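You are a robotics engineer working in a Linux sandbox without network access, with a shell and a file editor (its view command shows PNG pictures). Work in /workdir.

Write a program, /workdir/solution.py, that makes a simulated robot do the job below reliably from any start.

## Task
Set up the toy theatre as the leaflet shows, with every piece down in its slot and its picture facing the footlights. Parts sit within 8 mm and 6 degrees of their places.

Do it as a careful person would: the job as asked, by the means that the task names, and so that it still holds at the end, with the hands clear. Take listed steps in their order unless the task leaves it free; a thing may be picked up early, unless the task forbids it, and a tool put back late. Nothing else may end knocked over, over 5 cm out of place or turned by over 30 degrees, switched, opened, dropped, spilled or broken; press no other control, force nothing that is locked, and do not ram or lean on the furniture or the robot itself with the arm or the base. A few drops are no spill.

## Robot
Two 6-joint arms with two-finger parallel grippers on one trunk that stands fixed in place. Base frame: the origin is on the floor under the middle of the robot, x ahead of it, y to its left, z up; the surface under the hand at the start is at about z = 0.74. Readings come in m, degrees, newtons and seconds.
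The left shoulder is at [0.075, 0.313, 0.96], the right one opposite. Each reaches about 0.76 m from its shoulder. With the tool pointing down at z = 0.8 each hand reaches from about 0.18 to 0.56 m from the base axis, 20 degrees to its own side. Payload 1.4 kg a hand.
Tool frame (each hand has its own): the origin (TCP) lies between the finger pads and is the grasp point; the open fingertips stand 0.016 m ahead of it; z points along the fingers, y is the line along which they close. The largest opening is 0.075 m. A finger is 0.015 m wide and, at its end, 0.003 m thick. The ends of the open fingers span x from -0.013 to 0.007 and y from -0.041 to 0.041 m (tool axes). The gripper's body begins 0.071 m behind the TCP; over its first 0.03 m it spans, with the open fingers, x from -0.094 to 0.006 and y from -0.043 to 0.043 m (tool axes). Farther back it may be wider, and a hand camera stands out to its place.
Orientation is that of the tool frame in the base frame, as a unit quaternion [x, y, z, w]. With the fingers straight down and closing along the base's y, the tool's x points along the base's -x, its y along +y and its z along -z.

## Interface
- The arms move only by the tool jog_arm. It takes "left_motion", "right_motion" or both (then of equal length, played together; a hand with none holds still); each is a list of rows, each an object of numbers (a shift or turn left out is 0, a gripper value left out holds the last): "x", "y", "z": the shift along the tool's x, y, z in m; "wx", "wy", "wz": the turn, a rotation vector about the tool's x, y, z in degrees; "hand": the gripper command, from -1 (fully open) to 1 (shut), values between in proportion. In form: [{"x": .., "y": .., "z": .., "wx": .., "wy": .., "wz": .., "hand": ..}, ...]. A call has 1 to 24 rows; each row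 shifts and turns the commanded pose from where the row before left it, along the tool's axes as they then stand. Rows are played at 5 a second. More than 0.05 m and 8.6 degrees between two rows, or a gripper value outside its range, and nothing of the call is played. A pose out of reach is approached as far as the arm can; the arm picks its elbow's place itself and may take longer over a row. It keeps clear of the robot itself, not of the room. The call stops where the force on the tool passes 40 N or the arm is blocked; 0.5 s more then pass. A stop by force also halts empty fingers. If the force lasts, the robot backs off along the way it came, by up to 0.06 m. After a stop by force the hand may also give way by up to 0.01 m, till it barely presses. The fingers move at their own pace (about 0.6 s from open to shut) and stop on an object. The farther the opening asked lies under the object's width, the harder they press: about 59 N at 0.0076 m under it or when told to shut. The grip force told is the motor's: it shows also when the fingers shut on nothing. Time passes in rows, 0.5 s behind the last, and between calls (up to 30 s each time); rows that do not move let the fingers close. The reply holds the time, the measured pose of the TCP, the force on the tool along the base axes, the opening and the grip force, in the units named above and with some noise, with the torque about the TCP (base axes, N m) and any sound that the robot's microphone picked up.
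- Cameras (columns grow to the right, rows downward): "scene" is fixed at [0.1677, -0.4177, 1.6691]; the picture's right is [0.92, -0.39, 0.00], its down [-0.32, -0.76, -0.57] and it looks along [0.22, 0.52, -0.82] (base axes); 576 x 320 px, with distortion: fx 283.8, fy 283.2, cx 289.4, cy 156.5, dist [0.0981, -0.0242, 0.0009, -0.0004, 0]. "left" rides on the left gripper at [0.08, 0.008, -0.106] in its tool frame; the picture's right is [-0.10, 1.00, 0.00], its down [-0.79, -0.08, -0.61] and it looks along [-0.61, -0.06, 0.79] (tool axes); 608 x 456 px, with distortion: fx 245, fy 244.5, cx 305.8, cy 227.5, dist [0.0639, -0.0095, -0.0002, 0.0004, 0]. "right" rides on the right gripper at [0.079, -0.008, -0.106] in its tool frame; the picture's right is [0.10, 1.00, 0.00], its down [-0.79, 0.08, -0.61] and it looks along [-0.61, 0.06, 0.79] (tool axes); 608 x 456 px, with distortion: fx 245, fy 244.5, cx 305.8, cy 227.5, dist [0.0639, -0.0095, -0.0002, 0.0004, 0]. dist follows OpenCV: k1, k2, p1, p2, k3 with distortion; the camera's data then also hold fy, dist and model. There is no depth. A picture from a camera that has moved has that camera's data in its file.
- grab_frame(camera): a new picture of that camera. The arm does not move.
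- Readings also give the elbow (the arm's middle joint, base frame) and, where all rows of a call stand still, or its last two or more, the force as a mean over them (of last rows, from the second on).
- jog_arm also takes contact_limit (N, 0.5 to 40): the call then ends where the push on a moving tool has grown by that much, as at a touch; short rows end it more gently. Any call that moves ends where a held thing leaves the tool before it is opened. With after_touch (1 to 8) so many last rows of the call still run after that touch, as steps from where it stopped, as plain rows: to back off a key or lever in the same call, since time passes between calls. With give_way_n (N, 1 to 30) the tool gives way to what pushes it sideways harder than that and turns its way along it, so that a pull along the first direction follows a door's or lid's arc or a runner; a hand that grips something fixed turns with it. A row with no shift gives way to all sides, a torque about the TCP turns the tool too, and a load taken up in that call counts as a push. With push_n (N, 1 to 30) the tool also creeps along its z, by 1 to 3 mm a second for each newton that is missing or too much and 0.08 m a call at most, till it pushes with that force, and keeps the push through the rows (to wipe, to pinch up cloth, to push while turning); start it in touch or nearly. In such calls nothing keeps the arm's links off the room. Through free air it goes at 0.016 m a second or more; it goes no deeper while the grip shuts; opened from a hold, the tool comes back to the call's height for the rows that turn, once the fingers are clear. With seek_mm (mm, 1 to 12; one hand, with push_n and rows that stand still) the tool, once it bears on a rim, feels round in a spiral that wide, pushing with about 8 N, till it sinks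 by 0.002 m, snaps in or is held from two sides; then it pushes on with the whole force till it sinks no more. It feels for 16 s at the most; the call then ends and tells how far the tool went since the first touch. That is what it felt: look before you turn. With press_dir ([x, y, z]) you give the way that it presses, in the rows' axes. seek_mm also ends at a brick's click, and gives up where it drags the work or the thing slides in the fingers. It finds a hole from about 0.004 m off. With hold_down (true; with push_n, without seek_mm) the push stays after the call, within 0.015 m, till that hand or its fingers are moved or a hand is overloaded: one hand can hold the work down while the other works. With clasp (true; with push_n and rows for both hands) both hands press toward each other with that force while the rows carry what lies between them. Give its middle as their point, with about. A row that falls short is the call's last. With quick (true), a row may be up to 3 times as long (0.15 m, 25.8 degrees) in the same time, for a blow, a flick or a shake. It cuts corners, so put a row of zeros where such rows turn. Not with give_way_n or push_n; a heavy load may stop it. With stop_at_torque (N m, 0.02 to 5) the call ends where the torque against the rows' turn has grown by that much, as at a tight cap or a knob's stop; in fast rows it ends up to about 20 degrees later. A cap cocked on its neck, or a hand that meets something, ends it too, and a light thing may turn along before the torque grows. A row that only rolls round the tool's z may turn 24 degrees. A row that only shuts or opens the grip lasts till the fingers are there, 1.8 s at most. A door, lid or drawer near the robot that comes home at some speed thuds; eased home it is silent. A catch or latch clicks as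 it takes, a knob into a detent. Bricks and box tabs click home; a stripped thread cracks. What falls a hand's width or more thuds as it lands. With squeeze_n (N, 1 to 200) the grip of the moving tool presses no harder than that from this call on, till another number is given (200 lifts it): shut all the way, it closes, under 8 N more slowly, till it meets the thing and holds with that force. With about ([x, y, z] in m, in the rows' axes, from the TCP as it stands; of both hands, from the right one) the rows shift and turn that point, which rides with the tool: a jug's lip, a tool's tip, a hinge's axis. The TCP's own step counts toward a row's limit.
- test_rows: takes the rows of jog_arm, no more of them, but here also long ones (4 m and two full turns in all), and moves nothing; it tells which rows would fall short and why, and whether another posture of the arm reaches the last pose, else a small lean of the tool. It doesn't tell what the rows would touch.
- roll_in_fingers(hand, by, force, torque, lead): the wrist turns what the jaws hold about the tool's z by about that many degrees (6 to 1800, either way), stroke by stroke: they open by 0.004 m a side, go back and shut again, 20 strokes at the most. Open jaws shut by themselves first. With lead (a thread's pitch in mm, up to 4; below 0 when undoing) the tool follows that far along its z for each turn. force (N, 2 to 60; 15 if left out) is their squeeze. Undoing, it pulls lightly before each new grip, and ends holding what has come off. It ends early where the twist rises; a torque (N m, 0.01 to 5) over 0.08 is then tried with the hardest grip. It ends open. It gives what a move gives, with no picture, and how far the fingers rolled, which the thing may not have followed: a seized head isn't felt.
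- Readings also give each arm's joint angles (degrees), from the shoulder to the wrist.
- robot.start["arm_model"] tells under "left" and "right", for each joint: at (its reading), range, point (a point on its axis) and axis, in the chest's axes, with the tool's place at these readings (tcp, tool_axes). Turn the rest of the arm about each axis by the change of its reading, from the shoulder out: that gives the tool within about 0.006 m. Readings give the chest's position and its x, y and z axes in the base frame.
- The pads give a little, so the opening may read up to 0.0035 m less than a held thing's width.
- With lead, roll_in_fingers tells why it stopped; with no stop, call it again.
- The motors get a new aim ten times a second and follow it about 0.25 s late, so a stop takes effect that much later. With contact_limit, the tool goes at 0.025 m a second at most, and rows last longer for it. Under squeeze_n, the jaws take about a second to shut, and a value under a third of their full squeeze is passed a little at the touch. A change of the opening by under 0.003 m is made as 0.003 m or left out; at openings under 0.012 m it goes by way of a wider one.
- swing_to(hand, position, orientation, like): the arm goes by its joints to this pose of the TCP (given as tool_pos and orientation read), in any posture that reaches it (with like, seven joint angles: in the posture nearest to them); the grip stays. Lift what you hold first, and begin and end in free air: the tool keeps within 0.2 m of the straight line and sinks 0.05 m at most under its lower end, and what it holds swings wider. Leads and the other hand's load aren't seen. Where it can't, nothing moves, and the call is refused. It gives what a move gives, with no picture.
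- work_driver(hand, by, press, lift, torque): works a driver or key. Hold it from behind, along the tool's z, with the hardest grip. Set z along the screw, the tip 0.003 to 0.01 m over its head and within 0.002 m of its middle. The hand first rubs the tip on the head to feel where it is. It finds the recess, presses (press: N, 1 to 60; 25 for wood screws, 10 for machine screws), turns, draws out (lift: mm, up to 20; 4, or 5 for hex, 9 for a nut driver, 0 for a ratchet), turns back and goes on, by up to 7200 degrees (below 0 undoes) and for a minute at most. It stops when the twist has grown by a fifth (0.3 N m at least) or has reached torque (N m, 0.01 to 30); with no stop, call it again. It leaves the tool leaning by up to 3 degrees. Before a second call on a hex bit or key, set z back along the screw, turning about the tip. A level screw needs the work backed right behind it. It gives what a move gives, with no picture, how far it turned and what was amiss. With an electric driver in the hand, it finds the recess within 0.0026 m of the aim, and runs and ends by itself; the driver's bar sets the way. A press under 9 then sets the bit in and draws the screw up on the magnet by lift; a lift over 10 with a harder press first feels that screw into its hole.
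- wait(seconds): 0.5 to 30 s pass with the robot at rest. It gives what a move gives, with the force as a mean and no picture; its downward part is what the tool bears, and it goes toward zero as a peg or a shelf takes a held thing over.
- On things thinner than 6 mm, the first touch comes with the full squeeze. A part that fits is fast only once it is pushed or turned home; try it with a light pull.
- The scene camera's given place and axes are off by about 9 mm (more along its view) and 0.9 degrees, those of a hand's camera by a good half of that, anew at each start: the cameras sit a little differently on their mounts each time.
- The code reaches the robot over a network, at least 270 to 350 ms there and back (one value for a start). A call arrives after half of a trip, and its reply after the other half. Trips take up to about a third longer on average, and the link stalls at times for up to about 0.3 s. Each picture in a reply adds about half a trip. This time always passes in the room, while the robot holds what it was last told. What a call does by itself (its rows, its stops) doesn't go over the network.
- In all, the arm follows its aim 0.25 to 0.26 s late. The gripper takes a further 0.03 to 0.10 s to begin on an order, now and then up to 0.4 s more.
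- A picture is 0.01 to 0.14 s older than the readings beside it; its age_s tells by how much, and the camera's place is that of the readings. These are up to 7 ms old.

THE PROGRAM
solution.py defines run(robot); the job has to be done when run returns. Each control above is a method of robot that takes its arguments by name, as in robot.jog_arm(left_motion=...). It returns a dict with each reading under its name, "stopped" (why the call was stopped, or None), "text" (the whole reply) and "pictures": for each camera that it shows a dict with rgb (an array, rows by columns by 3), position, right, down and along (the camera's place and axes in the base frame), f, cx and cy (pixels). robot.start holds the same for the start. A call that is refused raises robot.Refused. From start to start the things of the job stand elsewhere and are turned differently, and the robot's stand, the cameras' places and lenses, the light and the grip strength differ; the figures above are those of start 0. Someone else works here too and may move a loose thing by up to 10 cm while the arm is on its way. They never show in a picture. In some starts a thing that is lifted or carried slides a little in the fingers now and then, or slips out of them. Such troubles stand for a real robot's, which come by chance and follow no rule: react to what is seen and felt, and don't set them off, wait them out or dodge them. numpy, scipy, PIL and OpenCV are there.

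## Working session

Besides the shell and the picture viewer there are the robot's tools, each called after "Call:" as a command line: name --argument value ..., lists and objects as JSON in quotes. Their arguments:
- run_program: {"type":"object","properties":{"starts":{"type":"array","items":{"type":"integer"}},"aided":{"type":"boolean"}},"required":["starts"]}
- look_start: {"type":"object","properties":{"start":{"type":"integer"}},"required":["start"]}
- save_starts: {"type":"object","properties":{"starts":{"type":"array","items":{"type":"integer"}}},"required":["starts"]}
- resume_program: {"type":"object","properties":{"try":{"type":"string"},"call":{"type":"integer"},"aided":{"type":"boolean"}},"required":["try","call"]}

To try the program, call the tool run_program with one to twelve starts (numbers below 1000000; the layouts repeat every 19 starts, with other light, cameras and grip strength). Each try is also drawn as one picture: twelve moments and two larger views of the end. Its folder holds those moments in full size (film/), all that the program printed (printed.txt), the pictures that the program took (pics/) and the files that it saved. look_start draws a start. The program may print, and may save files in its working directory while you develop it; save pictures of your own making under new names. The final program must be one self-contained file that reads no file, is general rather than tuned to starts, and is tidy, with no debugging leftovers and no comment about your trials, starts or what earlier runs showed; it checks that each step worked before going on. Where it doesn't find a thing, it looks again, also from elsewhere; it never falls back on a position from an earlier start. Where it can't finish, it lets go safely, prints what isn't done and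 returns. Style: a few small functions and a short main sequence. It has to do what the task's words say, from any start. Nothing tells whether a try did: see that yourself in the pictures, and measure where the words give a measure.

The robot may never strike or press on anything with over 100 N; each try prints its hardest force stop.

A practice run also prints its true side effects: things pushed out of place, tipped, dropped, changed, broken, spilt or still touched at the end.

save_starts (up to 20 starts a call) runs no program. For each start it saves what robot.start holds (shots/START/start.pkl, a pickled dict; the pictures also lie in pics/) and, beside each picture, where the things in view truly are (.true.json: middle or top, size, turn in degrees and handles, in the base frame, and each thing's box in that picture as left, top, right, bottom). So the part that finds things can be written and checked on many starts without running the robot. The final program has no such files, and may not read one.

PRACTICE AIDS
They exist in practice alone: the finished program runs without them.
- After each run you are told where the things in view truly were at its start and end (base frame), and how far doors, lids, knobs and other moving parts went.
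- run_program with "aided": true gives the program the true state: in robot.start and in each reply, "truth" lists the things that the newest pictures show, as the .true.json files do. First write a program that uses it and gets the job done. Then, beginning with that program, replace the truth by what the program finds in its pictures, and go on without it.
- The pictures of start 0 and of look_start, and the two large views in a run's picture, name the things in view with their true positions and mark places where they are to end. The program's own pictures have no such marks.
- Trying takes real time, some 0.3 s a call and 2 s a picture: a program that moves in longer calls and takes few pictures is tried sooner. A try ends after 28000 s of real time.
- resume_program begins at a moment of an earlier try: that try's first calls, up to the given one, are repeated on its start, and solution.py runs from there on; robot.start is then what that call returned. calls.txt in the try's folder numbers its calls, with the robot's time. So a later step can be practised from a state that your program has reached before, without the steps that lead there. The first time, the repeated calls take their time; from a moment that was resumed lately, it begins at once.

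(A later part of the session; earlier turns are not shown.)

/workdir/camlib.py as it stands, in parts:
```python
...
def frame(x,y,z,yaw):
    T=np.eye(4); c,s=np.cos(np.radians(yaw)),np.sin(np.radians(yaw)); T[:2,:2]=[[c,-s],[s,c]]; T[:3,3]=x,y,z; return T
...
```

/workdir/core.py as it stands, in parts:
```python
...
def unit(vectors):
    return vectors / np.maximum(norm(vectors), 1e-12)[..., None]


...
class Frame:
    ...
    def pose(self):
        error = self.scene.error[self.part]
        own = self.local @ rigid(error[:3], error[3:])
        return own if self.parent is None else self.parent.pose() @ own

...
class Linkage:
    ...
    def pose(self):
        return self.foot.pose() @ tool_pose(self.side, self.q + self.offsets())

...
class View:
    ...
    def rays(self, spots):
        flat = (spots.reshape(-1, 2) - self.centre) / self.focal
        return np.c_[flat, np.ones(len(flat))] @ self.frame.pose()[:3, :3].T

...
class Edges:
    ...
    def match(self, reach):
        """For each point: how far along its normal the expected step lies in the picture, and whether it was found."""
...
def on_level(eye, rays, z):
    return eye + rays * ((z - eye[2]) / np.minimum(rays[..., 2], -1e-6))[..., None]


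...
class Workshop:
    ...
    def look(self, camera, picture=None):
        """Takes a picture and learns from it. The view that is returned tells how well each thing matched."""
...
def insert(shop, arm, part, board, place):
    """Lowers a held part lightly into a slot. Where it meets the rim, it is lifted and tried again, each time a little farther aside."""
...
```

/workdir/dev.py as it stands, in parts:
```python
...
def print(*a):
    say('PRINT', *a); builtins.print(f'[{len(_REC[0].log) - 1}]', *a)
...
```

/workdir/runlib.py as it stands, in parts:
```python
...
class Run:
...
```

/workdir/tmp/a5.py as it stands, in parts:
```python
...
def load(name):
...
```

View /workdir/tmp/m.jpg

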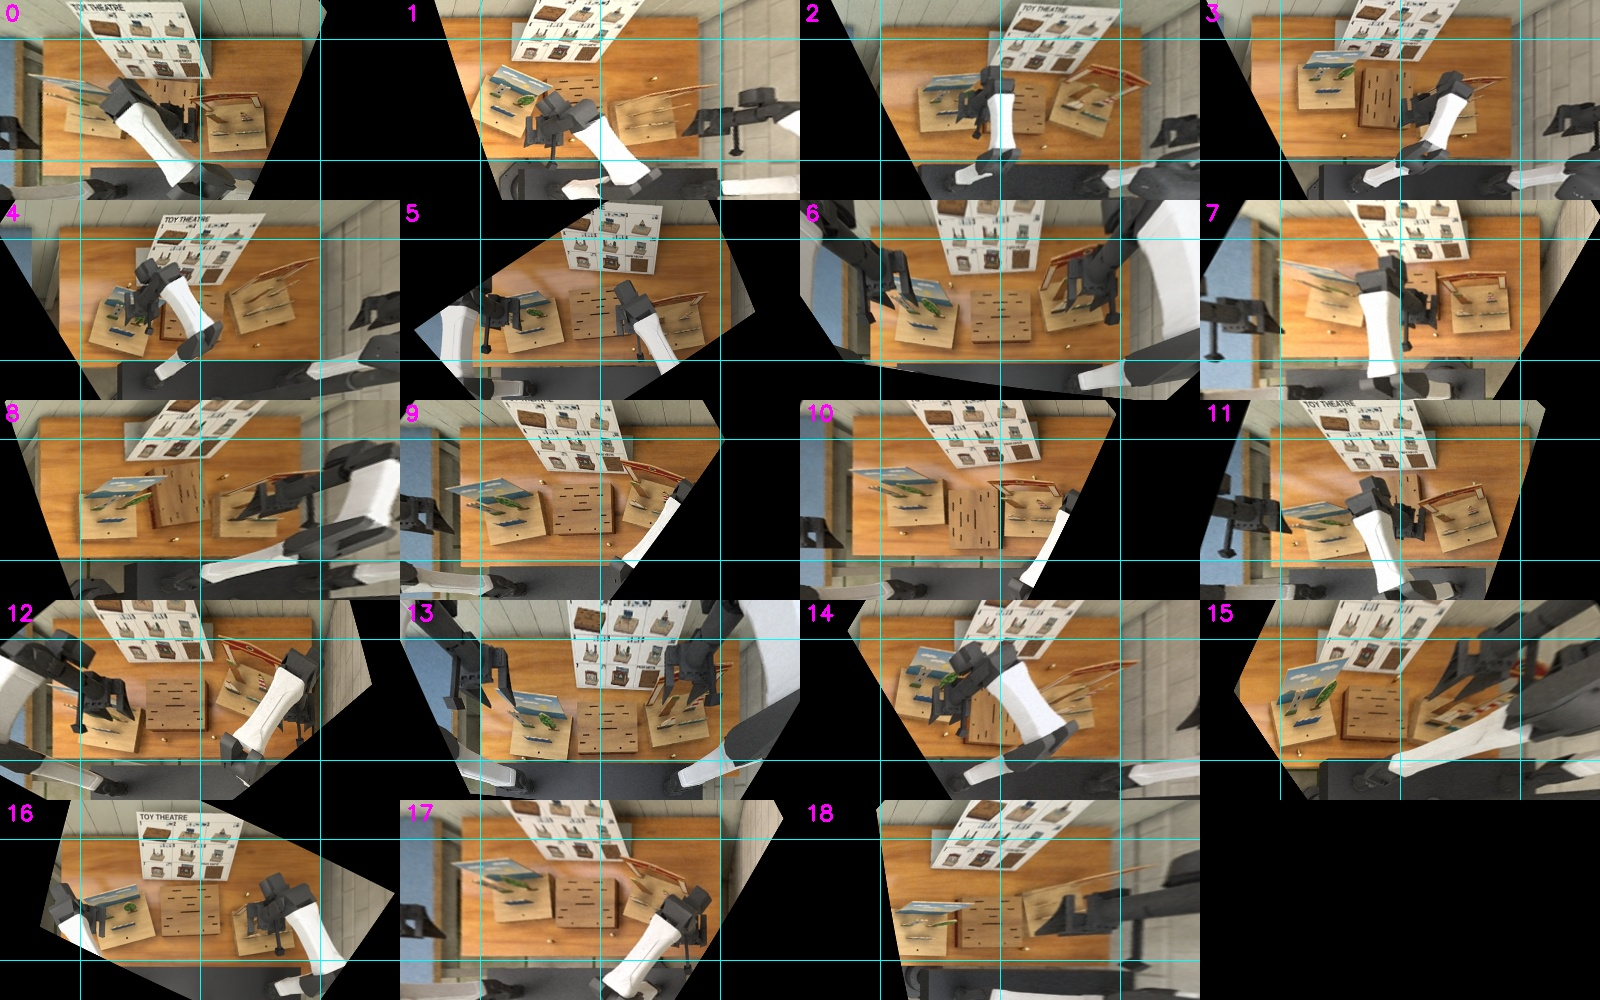

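```bash
cd /workdir && cat > tmp/st4.py <<'E'
import sys; sys.path.insert(0,'/workdir')
import core, numpy as np, cv2
np.set_printoptions(precision=3,suppress=True)
from core import *
from runlib import Run
R=Run('015_start34'); V={}
for i in (149,27,11):
    shop,cam,pic=R.shop(i,vars(core)); V[i]=shop.look(cam,pic); print(i,V[i].frame.pose()[:3,3])
def ray(i,x,y):
    v=V[i]; k=1.5*900/912
    return v.frame.pose()[:3,3], unit(v.rays(np.array([[x/k,y/k]]))[0])
for i,x,y,z in ((149,295,190,0),(149,285,330,0),(149,327,100,.74),(149,327,280,.74),(27,880,95,0),(27,500,240,0),(27,572,228,.74),(27,350,320,.74),(27,635,292,.86),(11,160,320,.86),(11,210,305,.74),(11,620,380,.74),(11,860,150,.74)):
    e,d=ray(i,x,y); print(i,on_level(e,d,z))
E
python3 tmp/st4.py; grep -l "leant" runs/*/log.pkl; python3 - <<'E'
import pickle,glob,re,collections
for f in sorted(glob.glob('/workdir/runs/*/log.pkl')):
    L=pickle.load(open(f,'rb')); 
    for i,x in enumerate(L):
        if not isinstance(x,tuple) or len(x)<3 or not isinstance(x[2],dict): continue
        for l in x[2].get('text','').splitlines():
            if i and not re.match(r'(time_s|left_|right_|chest|left joints|right joints|stops so far|picture)',l): print(f.split('/')[3],i,l[:170])
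E
```

```text
149 [ 0.097 -0.494  1.018]
27 [ 0.275 -0.473  1.082]
11 [ 0.269 -0.14   1.162]
149 [ 0.886 -0.603  0.   ]
149 [ 1.682 -0.711  0.   ]
149 [ 0.236 -0.497  0.74 ]
149 [ 0.426 -0.5    0.74 ]
27 [-0.935 -0.563  0.   ]
27 [ 0.132 -0.603  0.   ]
27 [ 0.166 -0.499  0.74 ]
27 [ 0.389 -0.5    0.74 ]
27 [ 0.183 -0.441  0.86 ]
11 [ 0.16  -0.429  0.86 ]
11 [ 0.169 -0.5    0.74 ]
11 [ 0.866 -0.442  0.74 ]
11 [0.862 0.012 0.74 ]
runs/015_start34/log.pkl
007_start13 1 head pan, tilt: [-3.2, 61.4]
007_start13 2 taken
007_start13 3 head pan, tilt: [-3.2, 61.4]
007_start13 4 taken
007_start13 5 head pan, tilt: [-3.2, 61.4]
007_start13 6 taken
007_start13 7 head pan, tilt: [-3.2, 61.4]
007_start13 8 taken
007_start13 9 head pan, tilt: [-3.2, 61.4]
007_start13 10 taken
007_start13 11 head pan, tilt: [-3.2, 61.4]
007_start13 12 taken
007_start13 13 head pan, tilt: [-3.2, 61.4]
007_start13 14 head pan, tilt: [-3.2, 61.4]
007_start13 15 taken
007_start13 16 head pan, tilt: [-3.2, 61.4]
007_start13 17 taken
007_start13 18 head pan, tilt: [-3.2, 61.4]
007_start13 19 taken
007_start13 20 head pan, tilt: [-3.2, 61.4]
007_start13 21 head pan, tilt: [-3.2, 61.4]
007_start13 22 head pan, tilt: [-3.2, 61.4]
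007_start13 23 taken
007_start13 24 head pan, tilt: [-3.2, 61.4]
007_start13 25 head pan, tilt: [-3.2, 61.4]
007_start13 26 taken
007_start13 27 head pan, tilt: [-3.2, 61.4]
007_start13 28 head pan, tilt: [-3.2, 61.4]
007_start13 29 taken
007_start13 30 head pan, tilt: [-3.2, 61.4]
007_start13 31 taken
007_start13 32 taken
007_start13 33 the left tool went since the first touch: [0.0015, -0.001, -0.0217]
007_start13 33 head pan, tilt: [-3.2, 61.4]
007_start13 33 stopped in row 4 (left hand): it sank and bears again, or is held from two sides; the commanded pose is now the measured one
008_start13 1 head pan, tilt: [-3.2, 61.4]
008_start13 2 taken
008_start13 3 head pan, tilt: [-3.2, 61.4]
008_start13 4 taken
008_start13 5 head pan, tilt: [-3.2, 61.4]
008_start13 6 taken
008_start13 7 head pan, tilt: [-3.2, 61.4]
008_start13 8 taken
008_start13 9 head pan, tilt: [-3.2, 61.4]
008_start13 10 taken
008_start13 11 head pan, tilt: [-3.2, 61.4]
008_start13 12 taken
008_start13 13 head pan, tilt: [-3.2, 61.4]
008_start13 14 head pan, tilt: [-3.2, 61.4]
008_start13 15 taken
008_start13 16 head pan, tilt: [-3.2, 61.4]
008_start13 17 taken
008_start13 18 head pan, tilt: [-3.2, 61.4]
008_start13 19 taken
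008_start13 20 head pan, tilt: [-3.2, 61.4]
008_start13 21 head pan, tilt: [-3.2, 61.4]
008_start13 22 head pan, tilt: [-3.2, 61.4]
008_start13 23 taken
008_start13 24 head pan, tilt: [-3.2, 61.4]
008_start13 25 taken
008_start13 26 head pan, tilt: [-3.2, 61.4]
008_start13 27 head pan, tilt: [-3.2, 61.4]
008_start13 28 taken
008_start13 29 head pan, tilt: [-3.2, 61.4]
008_start13 30 taken
008_start13 31 taken
008_start13 32 the right tool went since the first touch: [0.0033, -0.0005, 0.0]
008_start13 32 head pan, tilt: [-3.2, 61.4]
008_start13 33 taken
008_start13 34 head pan, tilt: [-3.2, 61.4]
008_start13 35 head pan, tilt: [-3.2, 61.4]
008_start13 36 head pan, tilt: [-3.2, 61.4]
008_start13 37 taken
008_start13 38 taken
008_start13 39 the right tool went since the first touch: [-0.0038, -0.0021, -0.0002]
008_start13 39 head pan, tilt: [-3.2, 61.4]
008_start13 40 taken
008_start13 41 head pan, tilt: [-3.2, 61.4]
008_start13 42 head pan, tilt: [-3.2, 61.4]
008_start13 43 head pan, tilt: [-3.2, 61.4]
008_start13 44 taken
008_start13 45 taken
008_start13 46 the right tool went since the first touch: [-0.0028, -0.0027, -0.0005]
008_start13 46 head pan, tilt: [-3.2, 61.4]
008_start13 47 taken
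008_start13 48 head pan, tilt: [-3.2, 61.4]
008_start13 49 head pan, tilt: [-3.2, 61.4]
008_start13 50 head pan, tilt: [-3.2, 61.4]
008_start13 51 the right tool went since the first touch: [0.0011, 0.0069, -0.021]
008_start13 51 head pan, tilt: [-3.2, 61.4]
008_start13 51 stopped in row 4 (right hand): it sank and bears again, or is held from two sides; the commanded pose is now the measured one
008_start13 52 head pan, tilt: [-3.2, 61.4]
008_start13 53 head pan, tilt: [-3.2, 61.4]
008_start13 54 taken
008_start13 55 head pan, tilt: [-3.2, 61.4]
008_start13 56 head pan, tilt: [-3.2, 61.4]
008_start13 57 head pan, tilt: [-3.2, 61.4]
008_start13 58 head pan, tilt: [-3.2, 61.4]
008_start13 59 head pan, tilt: [-3.2, 61.4]
008_start13 60 taken
008_start13 61 head pan, tilt: [-3.2, 61.4]
008_start13 62 taken
008_start13 63 head pan, tilt: [-3.2, 61.4]
008_start13 64 taken
008_start13 65 head pan, tilt: [-3.2, 61.4]
008_start13 66 head pan, tilt: [-3.2, 61.4]
008_start13 67 head pan, tilt: [-3.2, 61.4]
008_start13 68 taken
008_start13 69 head pan, tilt: [-3.2, 61.4]
008_start13 70 taken
008_start13 71 head pan, tilt: [-3.2, 61.4]
008_start13 72 head pan, tilt: [-3.2, 61.4]
008_start13 73 taken
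008_start13 74 head pan, tilt: [-3.2, 61.4]
008_start13 75 taken
008_start13 76 taken
008_start13 77 the left tool went since the first touch: [0.0032, -0.0056, -0.0035]
008_start13 77 head pan, tilt: [-3.2, 61.4]
008_start13 78 taken
008_start13 79 head pan, tilt: [-3.2, 61.4]
008_start13 80 head pan, tilt: [-3.2, 61.4]
008_start13 81 head pan, tilt: [-3.2, 61.4]
008_start13 82 taken
008_start13 83 taken
008_start13 84 the left tool went since the first touch: [-0.0056, -0.0019, -0.0005]
008_start13 84 head pan, tilt: [-3.2, 61.4]
008_start13 85 taken
008_start13 86 head pan, tilt: [-3.2, 61.4]
008_start13 87 head pan, tilt: [-3.2, 61.4]
008_start13 88 head pan, tilt: [-3.2, 61.4]
008_start13 89 taken
008_start13 90 taken
008_start13 91 the left tool went since the first touch: [0.0072, -0.0055, -0.0029]
008_start13 91 head pan, tilt: [-3.2, 61.4]
008_start13 92 taken
008_start13 93 head pan, tilt: [-3.2, 61.4]
008_start13 94 head pan, tilt: [-3.2, 61.4]
008_start13 95 head pan, tilt: [-3.2, 61.4]
008_start13 96 the left tool went since the first touch: [0.0014, -0.0107, -0.0197]
008_start13 96 head pan, tilt: [-3.2, 61.4]
008_start13 96 stopped in row 4 (left hand): it sank and bears again, or is held from two sides; the commanded pose is now the measured one
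008_start13 97 head pan, tilt: [-3.2, 61.4]
008_start13 98 head pan, tilt: [-3.2, 61.4]
008_start13 99 taken
008_start13 100 head pan, tilt: [-3.2, 61.4]
008_start13 101 head pan, tilt: [-3.2, 61.4]
008_start13 102 head pan, tilt: [-3.2, 61.4]
008_start13 103 head pan, tilt: [-3.2, 61.4]
008_start13 104 head pan, tilt: [-3.2, 61.4]
008_start13 105 taken
008_start13 106 head pan, tilt: [-3.2, 61.4]
008_start13 107 taken
008_start13 108 head pan, tilt: [-3.2, 61.4]
008_start13 109 taken
008_start13 110 head pan, tilt: [-3.2, 61.4]
008_start13 111 head pan, tilt: [-3.2, 61.4]
008_start13 112 head pan, tilt: [-3.2, 61.4]
008_start13 113 taken
008_start13 114 head pan, tilt: [-3.2, 61.4]
008_start13 115 head pan, tilt: [-3.2, 61.4]
008_start13 116 taken
008_start13 117 left hand out of reach, approached as far as the arm can: row 15 (row 15: the arm can't take that pose from this posture; short by 0.025 m and 6.0 degrees)
008_start13 117 head pan, tilt: [-3.2, 61.4]
009_start13 1 head pan, tilt: [-3.2, 61.4]
009_start13 2 taken
009_start13 3 head pan, tilt: [-3.2, 61.4]
009_start13 4 taken
009_start13 5 head pan, tilt: [-3.2, 61.4]
009_start13 6 taken
009_start13 7 head pan, tilt: [-3.2, 61.4]
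009_start13 8 taken
009_start13 9 head pan, tilt: [-3.2, 61.4]
009_start13 10 taken
009_start13 11 head pan, tilt: [-3.2, 61.4]
009_start13 12 taken
009_start13 13 head pan, tilt: [-3.2, 61.4]
009_start13 14 head pan, tilt: [-3.2, 61.4]
009_start13 15 taken
009_start13 16 head pan, tilt: [-3.2, 61.4]
009_start13 17 taken
009_start13 18 head pan, tilt: [-3.2, 61.4]
009_start13 19 taken
009_start13 20 head pan, tilt: [-3.2, 61.4]
009_start13 21 head pan, tilt: [-3.2, 61.4]
009_start13 22 head pan, tilt: [-3.2, 61.4]
009_start13 23 taken
009_start13 24 head pan, tilt: [-3.2, 61.4]
009_start13 25 head pan, tilt: [-3.2, 61.4]
009_start13 26 taken
009_start13 27 head pan, tilt: [-3.2, 61.4]
009_start13 28 head pan, tilt: [-3.2, 61.4]
009_start13 29 left hand out of reach, approached as far as the arm can: row 9 (row 9: the arm would meet the robot's body; short by 0.005 m and 1.0 degrees)
009_start13 29 head pan, tilt: [-3.2, 61.4]
010_start13 1 head pan, tilt: [-3.2, 61.4]
010_start13 2 taken
010_start13 3 head pan, tilt: [-3.2, 61.4]
010_start13 4 taken
010_start13 5 head pan, tilt: [-3.2, 61.4]
010_start13 6 taken
010_start13 7 head pan, tilt: [-3.2, 61.4]
010_start13 8 taken
010_start13 9 head pan, tilt: [-3.2, 61.4]
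010_start13 10 taken
010_start13 11 head pan, tilt: [-3.2, 61.4]
010_start13 12 taken
010_start13 13 head pan, tilt: [-3.2, 61.4]
010_start13 14 head pan, tilt: [-3.2, 61.4]
010_start13 15 taken
010_start13 16 head pan, tilt: [-3.2, 61.4]
010_start13 17 taken
010_start13 18 head pan, tilt: [-3.2, 61.4]
010_start13 19 taken
010_start13 20 head pan, tilt: [-3.2, 61.4]
010_start13 21 head pan, tilt: [-3.2, 61.4]
010_start13 22 head pan, tilt: [-3.2, 61.4]
010_start13 23 taken
010_start13 24 head pan, tilt: [-3.2, 61.4]
010_start13 25 head pan, tilt: [-3.2, 61.4]
010_start13 26 taken
010_start13 27 head pan, tilt: [-3.2, 61.4]
010_start13 28 head pan, tilt: [-3.2, 61.4]
010_start13 29 taken
010_start13 30 head pan, tilt: [-3.2, 61.4]
010_start13 31 head pan, tilt: [-3.2, 61.4]
010_start13 32 head pan, tilt: [-3.2, 61.4]
010_start13 33 head pan, tilt: [-3.2, 61.4]
010_start13 34 taken
010_start13 35 head pan, tilt: [-3.2, 61.4]
010_start13 36 head pan, tilt: [-3.2, 61.4]
010_start13 37 head pan, tilt: [-3.2, 61.4]
010_start13 38 taken
010_start13 39 head pan, tilt: [-3.2, 61.4]
010_start13 40 head pan, tilt: [-3.2, 61.4]
010_start13 41 head pan, tilt: [-3.2, 61.4]
010_start13 42 head pan, tilt: [-3.2, 61.4]
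010_start13 43 head pan, tilt: [-3.2, 61.4]
010_start13 44 taken
010_start13 45 head pan, tilt: [-3.2, 61.4]
010_start13 46 head pan, tilt: [-3.2, 61.4]
010_start13 47 head pan, tilt: [-3.2, 61.4]
010_start13 48 taken
010_start13 49 head pan, tilt: [-3.2, 61.4]
010_start13 50 head pan, tilt: [-3.2, 61.4]
010_start13 51 head pan, tilt: [-3.2, 61.4]
010_start13 52 head pan, tilt: [-3.2, 61.4]
010_start13 53 head pan, tilt: [-3.2, 61.4]
010_start13 54 taken
010_start13 55 head pan, tilt: [-3.2, 61.4]
010_start13 56 head pan, tilt: [-3.2, 61.4]
010_start13 57 head pan, tilt: [-3.2, 61.4]
010_start13 58 taken
010_start13 59 head pan, tilt: [-3.2, 61.4]
010_start13 60 head pan, tilt: [-3.2, 61.4]
010_start13 61 head pan, tilt: [-3.2, 61.4]
010_start13 62 head pan, tilt: [-3.2, 61.4]
010_start13 63 head pan, tilt: [-3.2, 61.4]
010_start13 64 taken
010_start13 65 head pan, tilt: [-3.2, 61.4]
010_start13 66 head pan, tilt: [-3.2, 61.4]
010_start13 67 head pan, tilt: [-3.2, 61.4]
010_start13 68 taken
010_start13 69 head pan, tilt: [-3.2, 61.4]
010_start13 70 head pan, tilt: [-3.2, 61.4]
010_start13 71 head pan, tilt: [-3.2, 61.4]
010_start13 72 head pan, tilt: [-3.2, 61.4]
010_start13 73 head pan, tilt: [-3.2, 61.4]
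010_start13 74 taken
010_start13 75 head pan, tilt: [-3.2, 61.4]
010_start13 76 head pan, tilt: [-3.2, 61.4]
010_start13 77 head pan, tilt: [-3.2, 61.4]
010_start13 78 taken
010_start13 79 head pan, tilt: [-3.2, 61.4]
010_start13 80 head pan, tilt: [-3.2, 61.4]
010_start13 81 head pan, tilt: [-3.2, 61.4]
010_start13 82 head pan, tilt: [-3.2, 61.4]
010_start13 83 head pan, tilt: [-3.2, 61.4]
010_start13 84 taken
010_start13 85 head pan, tilt: [-3.2, 61.4]
010_start13 86 head pan, tilt: [-3.2, 61.4]
010_start13 87 head pan, tilt: [-3.2, 61.4]
010_start13 88 taken
010_start13 89 head pan, tilt: [-3.2, 61.4]
010_start13 90 head pan, tilt: [-3.2, 61.4]
010_start13 91 head pan, tilt: [-3.2, 61.4]
010_start13 92 head pan, tilt: [-3.2, 61.4]
010_start13 93 head pan, tilt: [-3.2, 61.4]
010_start13 94 taken
010_start13 95 head pan, tilt: [-3.2, 61.4]
010_start13 96 head pan, tilt: [-3.2, 61.4]
010_start13 97 head pan, tilt: [-3.2, 61.4]
010_start13 98 taken
010_start13 99 head pan, tilt: [-3.2, 61.4]
010_start13 100 head pan, tilt: [-3.2, 61.4]
010_start13 101 head pan, tilt: [-3.2, 61.4]
010_start13 102 head pan, tilt: [-3.2, 61.4]
010_start13 103 head pan, tilt: [-3.2, 61.4]
010_start13 104 taken
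010_start13 105 head pan, tilt: [-3.2, 61.4]
010_start13 106 head pan, tilt: [-3.2, 61.4]
010_start13 107 head pan, tilt: [-3.2, 61.4]
010_start13 108 taken
010_start13 109 head pan, tilt: [-3.2, 61.4]
010_start13 110 head pan, tilt: [-3.2, 61.4]
010_start13 111 head pan, tilt: [-3.2, 61.4]
010_start13 112 head pan, tilt: [-3.2, 61.4]
010_start13 113 head pan, tilt: [-3.2, 61.4]
010_start13 114 taken
010_start13 115 head pan, tilt: [-3.2, 61.4]
010_start13 116 head pan, tilt: [-3.2, 61.4]
010_start13 117 head pan, tilt: [-3.2, 61.4]
010_start13 118 taken
010_start13 119 head pan, tilt: [-3.2, 61.4]
010_start13 120 head pan, tilt: [-3.2, 61.4]
010_start13 121 head pan, tilt: [-3.2, 61.4]
010_start13 122 head pan, tilt: [-3.2, 61.4]
010_start13 123 head pan, tilt: [-3.2, 61.4]
010_start13 124 taken
010_start13 125 head pan, tilt: [-3.2, 61.4]
010_start13 126 head pan, tilt: [-3.2, 61.4]
010_start13 127 head pan, tilt: [-3.2, 61.4]
010_start13 128 taken
010_start13 129 head pan, tilt: [-3.2, 61.4]
010_start13 130 head pan, tilt: [-3.2, 61.4]
010_start13 131 head pan, tilt: [-3.2, 61.4]
010_start13 132 head pan, tilt: [-3.2, 61.4]
010_start13 133 head pan, tilt: [-3.2, 61.4]
010_start13 134 taken
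010_start13 135 head pan, tilt: [-3.2, 61.4]
010_start13 136 head pan, tilt: [-3.2, 61.4]
010_start13 137 head pan, tilt: [-3.2, 61.4]
010_start13 138 taken
010_start13 139 head pan, tilt: [-3.2, 61.4]
010_start13 140 head pan, tilt: [-3.2, 61.4]
010_start13 141 head pan, tilt: [-3.2, 61.4]
010_start13 142 head pan, tilt: [-3.2, 61.4]
010_start13 143 head pan, tilt: [-3.2, 61.4]
010_start13 144 head pan, tilt: [-3.2, 61.4]
011_start11 2 taken
011_start11 4 taken
011_start11 6 taken
011_start11 8 taken
011_start11 10 taken
011_start11 12 taken
011_start11 15 taken
011_start11 17 taken
011_start11 19 taken
011_start11 21 taken
011_start11 22 taken
012_start0 2 taken
012_start0 4 taken
012_start0 6 taken
012_start0 9 taken
012_start0 11 taken
012_start0 13 taken
012_start0 15 taken
012_start0 17 taken
012_start0 19 taken
012_start0 21 taken
012_start0 22 taken
012_start0 24 taken
012_start0 25 taken
012_start0 26 taken
012_start0 28 taken
012_start0 29 taken
012_start0 31 taken
012_start0 32 taken
012_start0 33 taken
012_start0 36 taken
012_start0 38 taken
012_start0 39 taken
012_start0 40 taken
012_start0 42 taken
012_start0 44 taken
012_start0 45 taken
012_start0 49 taken
012_start0 51 taken
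012_start0 57 taken
012_start0 60 taken
012_start0 62 taken
012_start0 63 taken
012_start0 65 taken
012_start0 67 taken
012_start0 68 taken
012_start0 70 taken
012_start0 72 taken
012_start0 73 taken
012_start0 75 taken
012_start0 77 taken
012_start0 78 taken
012_start0 80 taken
012_start0 82 taken
012_start0 83 taken
012_start0 85 taken
012_start0 87 taken
012_start0 88 taken
< truncated lines 413-1671 >
...aken
015_start24 300 taken
015_start24 302 taken
015_start24 304 taken
015_start24 306 taken
015_start24 308 taken
015_start24 310 taken
015_start24 312 taken
015_start24 314 taken
015_start24 316 taken
015_start24 318 taken
015_start24 320 taken
015_start24 322 taken
015_start24 324 taken
015_start24 326 taken
015_start24 328 taken
015_start24 330 taken
015_start24 332 taken
015_start24 334 taken
015_start24 336 taken
015_start24 338 taken
015_start24 342 taken
015_start24 343 taken
015_start24 345 taken
015_start24 347 taken
015_start24 349 taken
015_start24 351 taken
015_start24 353 taken
015_start24 355 taken
015_start24 357 taken
015_start24 359 taken
015_start24 361 taken
015_start24 363 taken
015_start24 365 taken
015_start24 367 taken
015_start24 369 taken
015_start24 371 taken
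015_start24 373 taken
015_start24 375 taken
015_start24 377 taken
015_start24 379 taken
015_start24 381 taken
015_start24 383 taken
015_start24 385 taken
015_start24 387 taken
015_start24 389 taken
015_start24 391 taken
015_start24 393 taken
015_start24 395 taken
015_start24 397 taken
015_start24 399 taken
015_start24 401 taken
015_start24 403 taken
015_start24 405 taken
015_start24 407 taken
015_start24 409 taken
015_start24 411 taken
015_start24 413 taken
015_start24 415 taken
015_start24 419 taken
015_start24 421 taken
015_start24 423 taken
015_start24 425 taken
015_start24 427 taken
015_start24 429 taken
015_start24 431 taken
015_start24 433 taken
015_start24 435 taken
015_start24 437 taken
015_start24 439 taken
015_start24 441 taken
015_start24 443 taken
015_start24 445 taken
015_start24 447 taken
015_start24 449 taken
015_start24 451 taken
015_start24 453 taken
015_start24 455 taken
015_start24 457 taken
015_start24 459 taken
015_start24 461 taken
015_start24 463 taken
015_start24 465 taken
015_start24 467 taken
015_start24 469 taken
015_start24 471 taken
015_start24 473 taken
015_start24 475 taken
015_start24 477 taken
015_start24 479 taken
015_start24 481 taken
015_start24 483 taken
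015_start24 485 taken
015_start24 487 taken
015_start24 489 taken
015_start24 491 taken
015_start24 493 taken
015_start24 497 taken
015_start24 499 taken
015_start24 501 taken
015_start24 503 taken
015_start24 505 taken
015_start24 507 taken
015_start24 509 taken
015_start24 511 taken
015_start24 513 taken
015_start24 515 taken
015_start24 517 taken
015_start24 519 taken
015_start24 521 taken
015_start24 523 taken
015_start24 525 taken
015_start24 527 taken
015_start24 529 taken
015_start24 531 taken
015_start24 533 taken
015_start24 535 taken
015_start24 537 taken
015_start24 539 taken
015_start24 541 taken
015_start24 543 taken
015_start24 545 taken
015_start24 547 taken
015_start24 549 taken
015_start24 551 taken
015_start24 553 taken
015_start24 555 taken
015_start24 557 taken
015_start24 559 taken
015_start24 561 taken
015_start24 563 taken
015_start24 565 taken
015_start24 567 taken
015_start24 569 taken
015_start24 571 taken
015_start24 575 taken
015_start24 577 taken
015_start24 579 taken
015_start24 581 taken
015_start24 583 taken
015_start24 585 taken
015_start24 587 taken
015_start24 589 taken
015_start24 591 taken
015_start24 593 taken
015_start24 595 taken
015_start24 597 taken
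015_start24 599 taken
015_start24 601 taken
015_start24 603 taken
015_start24 605 taken
015_start24 607 taken
015_start24 609 taken
015_start24 611 taken
015_start24 613 taken
015_start24 615 taken
015_start24 617 taken
015_start24 619 taken
015_start24 621 taken
015_start24 623 taken
015_start24 625 taken
015_start24 627 taken
015_start24 629 taken
015_start24 631 taken
015_start24 633 taken
015_start24 635 taken
015_start24 637 taken
015_start24 639 taken
015_start24 641 taken
015_start24 643 taken
015_start24 645 taken
015_start24 647 taken
015_start24 649 taken
015_start24 653 taken
015_start24 654 taken
015_start24 656 taken
015_start24 658 taken
015_start24 660 taken
015_start24 662 taken
015_start24 664 taken
015_start24 666 taken
015_start24 668 taken
015_start24 670 taken
015_start24 672 taken
015_start24 674 taken
015_start24 676 taken
015_start24 678 taken
015_start24 680 taken
015_start24 682 taken
015_start24 684 taken
015_start24 686 taken
015_start24 688 taken
015_start24 690 taken
015_start24 692 taken
015_start24 694 taken
015_start24 696 taken
015_start24 698 taken
015_start24 700 taken
015_start24 702 taken
015_start24 704 taken
015_start24 706 taken
015_start24 708 taken
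015_start24 710 taken
015_start24 712 taken
015_start24 714 taken
015_start24 716 taken
015_start24 718 taken
015_start24 720 taken
015_start24 722 taken
015_start24 724 taken
015_start24 726 taken
015_start24 730 taken
015_start24 732 taken
015_start24 734 taken
015_start24 736 taken
015_start24 738 taken
015_start24 740 taken
015_start24 742 taken
015_start24 744 taken
015_start24 746 taken
015_start24 748 taken
015_start24 750 taken
015_start24 752 taken
015_start24 754 taken
015_start24 756 taken
015_start24 758 taken
015_start24 760 taken
015_start24 762 taken
015_start24 764 taken
015_start24 766 taken
015_start24 768 taken
015_start24 770 taken
015_start24 772 taken
015_start24 774 taken
015_start24 776 taken
015_start24 778 taken
015_start24 780 taken
015_start24 782 taken
015_start24 784 taken
015_start24 786 taken
015_start24 788 taken
015_start24 790 taken
015_start24 792 taken
015_start24 794 taken
015_start24 796 taken
015_start24 798 taken
015_start24 800 taken
015_start24 802 taken
015_start24 804 taken
015_start24 808 taken
015_start24 810 taken
015_start24 812 taken
015_start24 814 taken
015_start24 816 taken
015_start24 818 taken
015_start24 820 taken
015_start24 822 taken
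015_start24 824 taken
015_start24 826 taken
015_start24 828 taken
015_start24 830 taken
015_start24 832 taken
015_start24 834 taken
015_start24 836 taken
015_start24 838 taken
015_start24 840 taken
015_start24 842 taken
015_start24 844 taken
015_start24 846 taken
015_start24 848 taken
015_start24 850 taken
015_start24 852 taken
015_start24 854 taken
015_start24 856 taken
015_start24 858 taken
015_start24 860 taken
015_start24 862 taken
015_start24 864 taken
015_start24 866 taken
015_start24 868 taken
015_start24 870 taken
015_start24 872 taken
015_start24 874 taken
015_start24 876 taken
015_start24 878 taken
015_start24 880 taken
015_start24 882 taken
015_start24 888 taken
015_start24 891 taken
015_start24 893 taken
015_start24 895 taken
015_start24 897 taken
015_start24 899 taken
015_start24 901 taken
015_start24 903 taken
015_start24 905 taken
015_start24 907 taken
015_start24 909 taken
015_start24 911 taken
015_start24 913 taken
015_start24 915 taken
015_start24 917 taken
015_start24 919 taken
015_start24 921 taken
015_start24 923 taken
015_start24 925 taken
015_start24 927 taken
015_start24 929 taken
015_start24 931 taken
015_start24 933 taken
015_start24 935 taken
015_start24 937 taken
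015_start24 939 taken
015_start24 941 taken
015_start24 943 taken
015_start24 945 taken
015_start24 947 taken
015_start24 949 taken
015_start24 951 taken
015_start24 953 taken
015_start24 955 taken
015_start24 957 taken
015_start24 959 taken
015_start24 961 taken
015_start24 963 taken
015_start24 967 taken
015_start24 968 taken
015_start24 972 taken
015_start24 975 taken
015_start24 977 taken
015_start24 979 taken
015_start24 981 taken
015_start24 983 taken
015_start24 985 taken
015_start24 987 taken
015_start24 989 taken
015_start24 991 taken
015_start24 993 taken
015_start24 995 taken
015_start24 997 taken
015_start24 999 taken
015_start24 1001 taken
015_start24 1003 taken
015_start24 1005 taken
015_start24 1007 taken
015_start24 1009 taken
015_start24 1011 taken
015_start24 1013 taken
015_start24 1015 taken
015_start24 1017 taken
015_start24 1019 taken
015_start24 1021 taken
015_start24 1023 taken
015_start24 1025 taken
015_start24 1027 taken
015_start24 1029 taken
015_start24 1031 taken
015_start24 1033 taken
015_start24 1035 taken
015_start24 1037 taken
015_start24 1039 taken
015_start24 1041 taken
015_start24 1043 taken
015_start24 1045 taken
015_start24 1047 taken
015_start24 1051 taken
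015_start24 1052 taken
015_start24 1054 taken
015_start24 1056 taken
015_start24 1058 taken
015_start24 1060 taken
015_start24 1062 taken
015_start24 1064 taken
015_start24 1066 taken
015_start24 1068 taken
015_start24 1070 taken
015_start24 1072 taken
015_start24 1074 taken
015_start24 1076 taken
015_start24 1078 taken
015_start24 1080 taken
015_start24 1082 taken
015_start24 1084 taken
015_start24 1086 taken
015_start24 1088 taken
015_start24 1090 taken
015_start24 1092 taken
015_start24 1094 taken
015_start24 1096 taken
015_start24 1098 taken
015_start24 1100 taken
015_start24 1102 taken
015_start24 1104 taken
015_start24 1106 taken
015_start24 1108 taken
015_start24 1110 taken
015_start24 1112 taken
015_start24 1114 taken
015_start24 1116 taken
015_start24 1118 taken
015_start24 1120 taken
015_start24 1122 taken
015_start24 1124 taken
015_start24 1131 taken
015_start24 1134 taken
015_start24 1136 taken
015_start24 1138 taken
015_start24 1140 taken
015_start24 1142 taken
015_start24 1144 taken
015_start24 1146 taken
015_start24 1148 taken
015_start24 1150 taken
015_start24 1152 taken
015_start24 1154 taken
015_start24 1156 taken
015_start24 1158 taken
015_start24 1160 taken
015_start24 1162 taken
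015_start24 1164 taken
015_start24 1166 taken
015_start24 1168 taken
015_start24 1170 taken
015_start24 1172 taken
015_start24 1174 taken
015_start24 1176 taken
015_start24 1178 taken
015_start24 1180 taken
015_start24 1182 taken
015_start24 1184 taken
015_start24 1186 taken
015_start24 1188 taken
015_start24 1190 taken
015_start24 1192 taken
015_start24 1194 taken
015_start24 1196 taken
015_start24 1198 taken
015_start24 1200 taken
015_start24 1202 taken
015_start24 1204 taken
015_start24 1206 taken
015_start24 1213 taken
015_start30 2 taken
015_start30 4 taken
015_start30 6 taken
015_start30 9 taken
015_start30 11 taken
015_start30 13 taken
015_start30 16 taken
015_start30 18 taken
015_start30 21 taken
015_start30 23 taken
015_start30 31 taken
015_start30 36 taken
015_start30 38 taken
015_start30 45 taken
015_start30 47 taken
015_start30 49 taken
015_start30 51 taken
015_start30 55 taken
015_start30 57 taken
015_start30 61 taken
015_start30 63 taken
015_start30 69 taken
015_start30 74 taken
015_start30 78 taken
015_start30 81 taken
015_start30 83 taken
015_start30 90 taken
015_start30 94 taken
015_start30 96 taken
015_start30 103 taken
015_start30 105 taken
015_start30 107 taken
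015_start30 109 taken
015_start30 113 taken
015_start30 115 taken
015_start30 119 taken
015_start30 121 taken
015_start30 127 taken
015_start30 129 taken
015_start30 131 taken
015_start30 133 taken
015_start30 135 taken
015_start30 139 taken
015_start30 143 taken
015_start30 145 taken
015_start30 152 taken
015_start30 154 taken
015_start30 156 taken
015_start30 158 taken
015_start30 160 taken
015_start30 162 taken
015_start30 164 taken
015_start30 166 taken
015_start30 168 taken
015_start30 170 taken
015_start30 172 taken
015_start30 176 taken
015_start30 181 taken
015_start30 183 taken
015_start30 188 taken
015_start30 190 taken
015_start30 192 taken
015_start30 194 taken
015_start30 196 taken
015_start30 200 taken
015_start30 204 taken
015_start30 206 taken
015_start30 212 taken
015_start30 214 taken
015_start30 216 taken
015_start30 218 taken
015_start30 220 taken
015_start30 224 taken
015_start30 227 taken
015_start30 229 taken
015_start30 236 taken
015_start30 239 taken
015_start30 241 taken
015_start30 243 taken
015_start30 245 taken
015_start30 249 taken
015_start30 252 taken
015_start30 254 taken
015_start30 262 taken
015_start30 264 taken
015_start30 266 taken
015_start30 268 taken
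015_start30 270 taken
015_start30 274 taken
015_start30 278 taken
015_start30 280 taken
015_start30 286 taken
015_start30 289 taken
015_start30 291 taken
015_start30 293 taken
015_start30 295 taken
015_start30 299 taken
015_start30 303 taken
015_start30 305 taken
015_start30 312 taken
015_start30 314 taken
015_start30 316 taken
015_start30 318 taken
015_start30 320 taken
015_start30 322 taken
015_start30 324 taken
015_start30 326 taken
015_start30 330 taken
015_start30 333 taken
015_start30 335 taken
015_start30 341 taken
015_start30 343 taken
015_start30 345 taken
015_start30 347 taken
015_start30 349 taken
015_start30 352 right hand out of reach, approached as far as the arm can: row 2 (row 2: the arm would meet the other arm; short by 0.004 m and 0.0 degrees)
015_start30 356 taken
015_start30 358 taken
015_start30 363 taken
015_start30 365 taken
015_start30 367 taken
015_start30 369 taken
015_start30 371 taken
015_start30 375 taken
015_start34 2 taken
015_start34 4 taken
015_start34 6 taken
015_start34 9 taken
015_start34 11 taken
015_start34 13 taken
015_start34 16 taken
015_start34 19 taken
015_start34 21 taken
015_start34 23 taken
015_start34 25 taken
015_start34 27 taken
015_start34 29 taken
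015_start34 31 taken
015_start34 33 taken
015_start34 35 taken
015_start34 38 taken
015_start34 40 taken
015_start34 42 taken
015_start34 44 taken
015_start34 46 taken
015_start34 48 taken
015_start34 50 taken
015_start34 53 taken
015_start34 54 taken
015_start34 56 taken
015_start34 58 taken
015_start34 60 taken
015_start34 64 taken
015_start34 66 taken
015_start34 71 taken
015_start34 73 taken
015_start34 75 taken
015_start34 77 taken
015_start34 81 taken
015_start34 83 taken
015_start34 86 taken
015_start34 88 taken
015_start34 91 taken
015_start34 94 taken
015_start34 97 taken
015_start34 99 taken
015_start34 102 taken
015_start34 104 taken
015_start34 107 taken
015_start34 109 taken
015_start34 112 taken
015_start34 114 taken
015_start34 117 taken
015_start34 119 taken
015_start34 122 taken
015_start34 123 taken
015_start34 124 left hand out of reach, approached as far as the arm can: row 6 (row 6: the arm would meet the robot's body; short by 0.002 m and 4.0 degrees)
015_start34 126 taken
015_start34 129 taken
015_start34 131 taken
015_start34 134 taken
015_start34 135 taken
015_start34 137 taken
015_start34 139 taken
015_start34 141 taken
015_start34 144 taken
015_start34 147 taken
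015_start34 149 taken
015_start34 150 the right forearm leant on something, up to 28 N
015_start34 150 stopped in row 6 (right hand): the arm was blocked; the commanded pose is now the measured one
015_start34 151 the right forearm leant on something, up to 10 N
015_start34 153 taken
015_start34 156 taken
015_start34 158 taken
015_start34 161 taken
015_start34 163 taken
015_start34 166 taken
015_start34 168 taken
015_start34 170 taken
015_start34 172 taken
015_start34 175 taken
015_start34 177 taken
015_start34 179 taken
015_start34 182 taken
015_start34 184 taken
015_start34 186 taken
015_start34 188 taken
015_start34 190 taken
015_start34 193 taken
015_start34 196 taken
015_start34 198 taken
015_start34 200 taken
015_start34 203 taken
015_start34 207 taken
015_start34 209 taken
015_start34 212 taken
015_start34 213 taken
015_start34 215 taken
015_start34 218 taken
```

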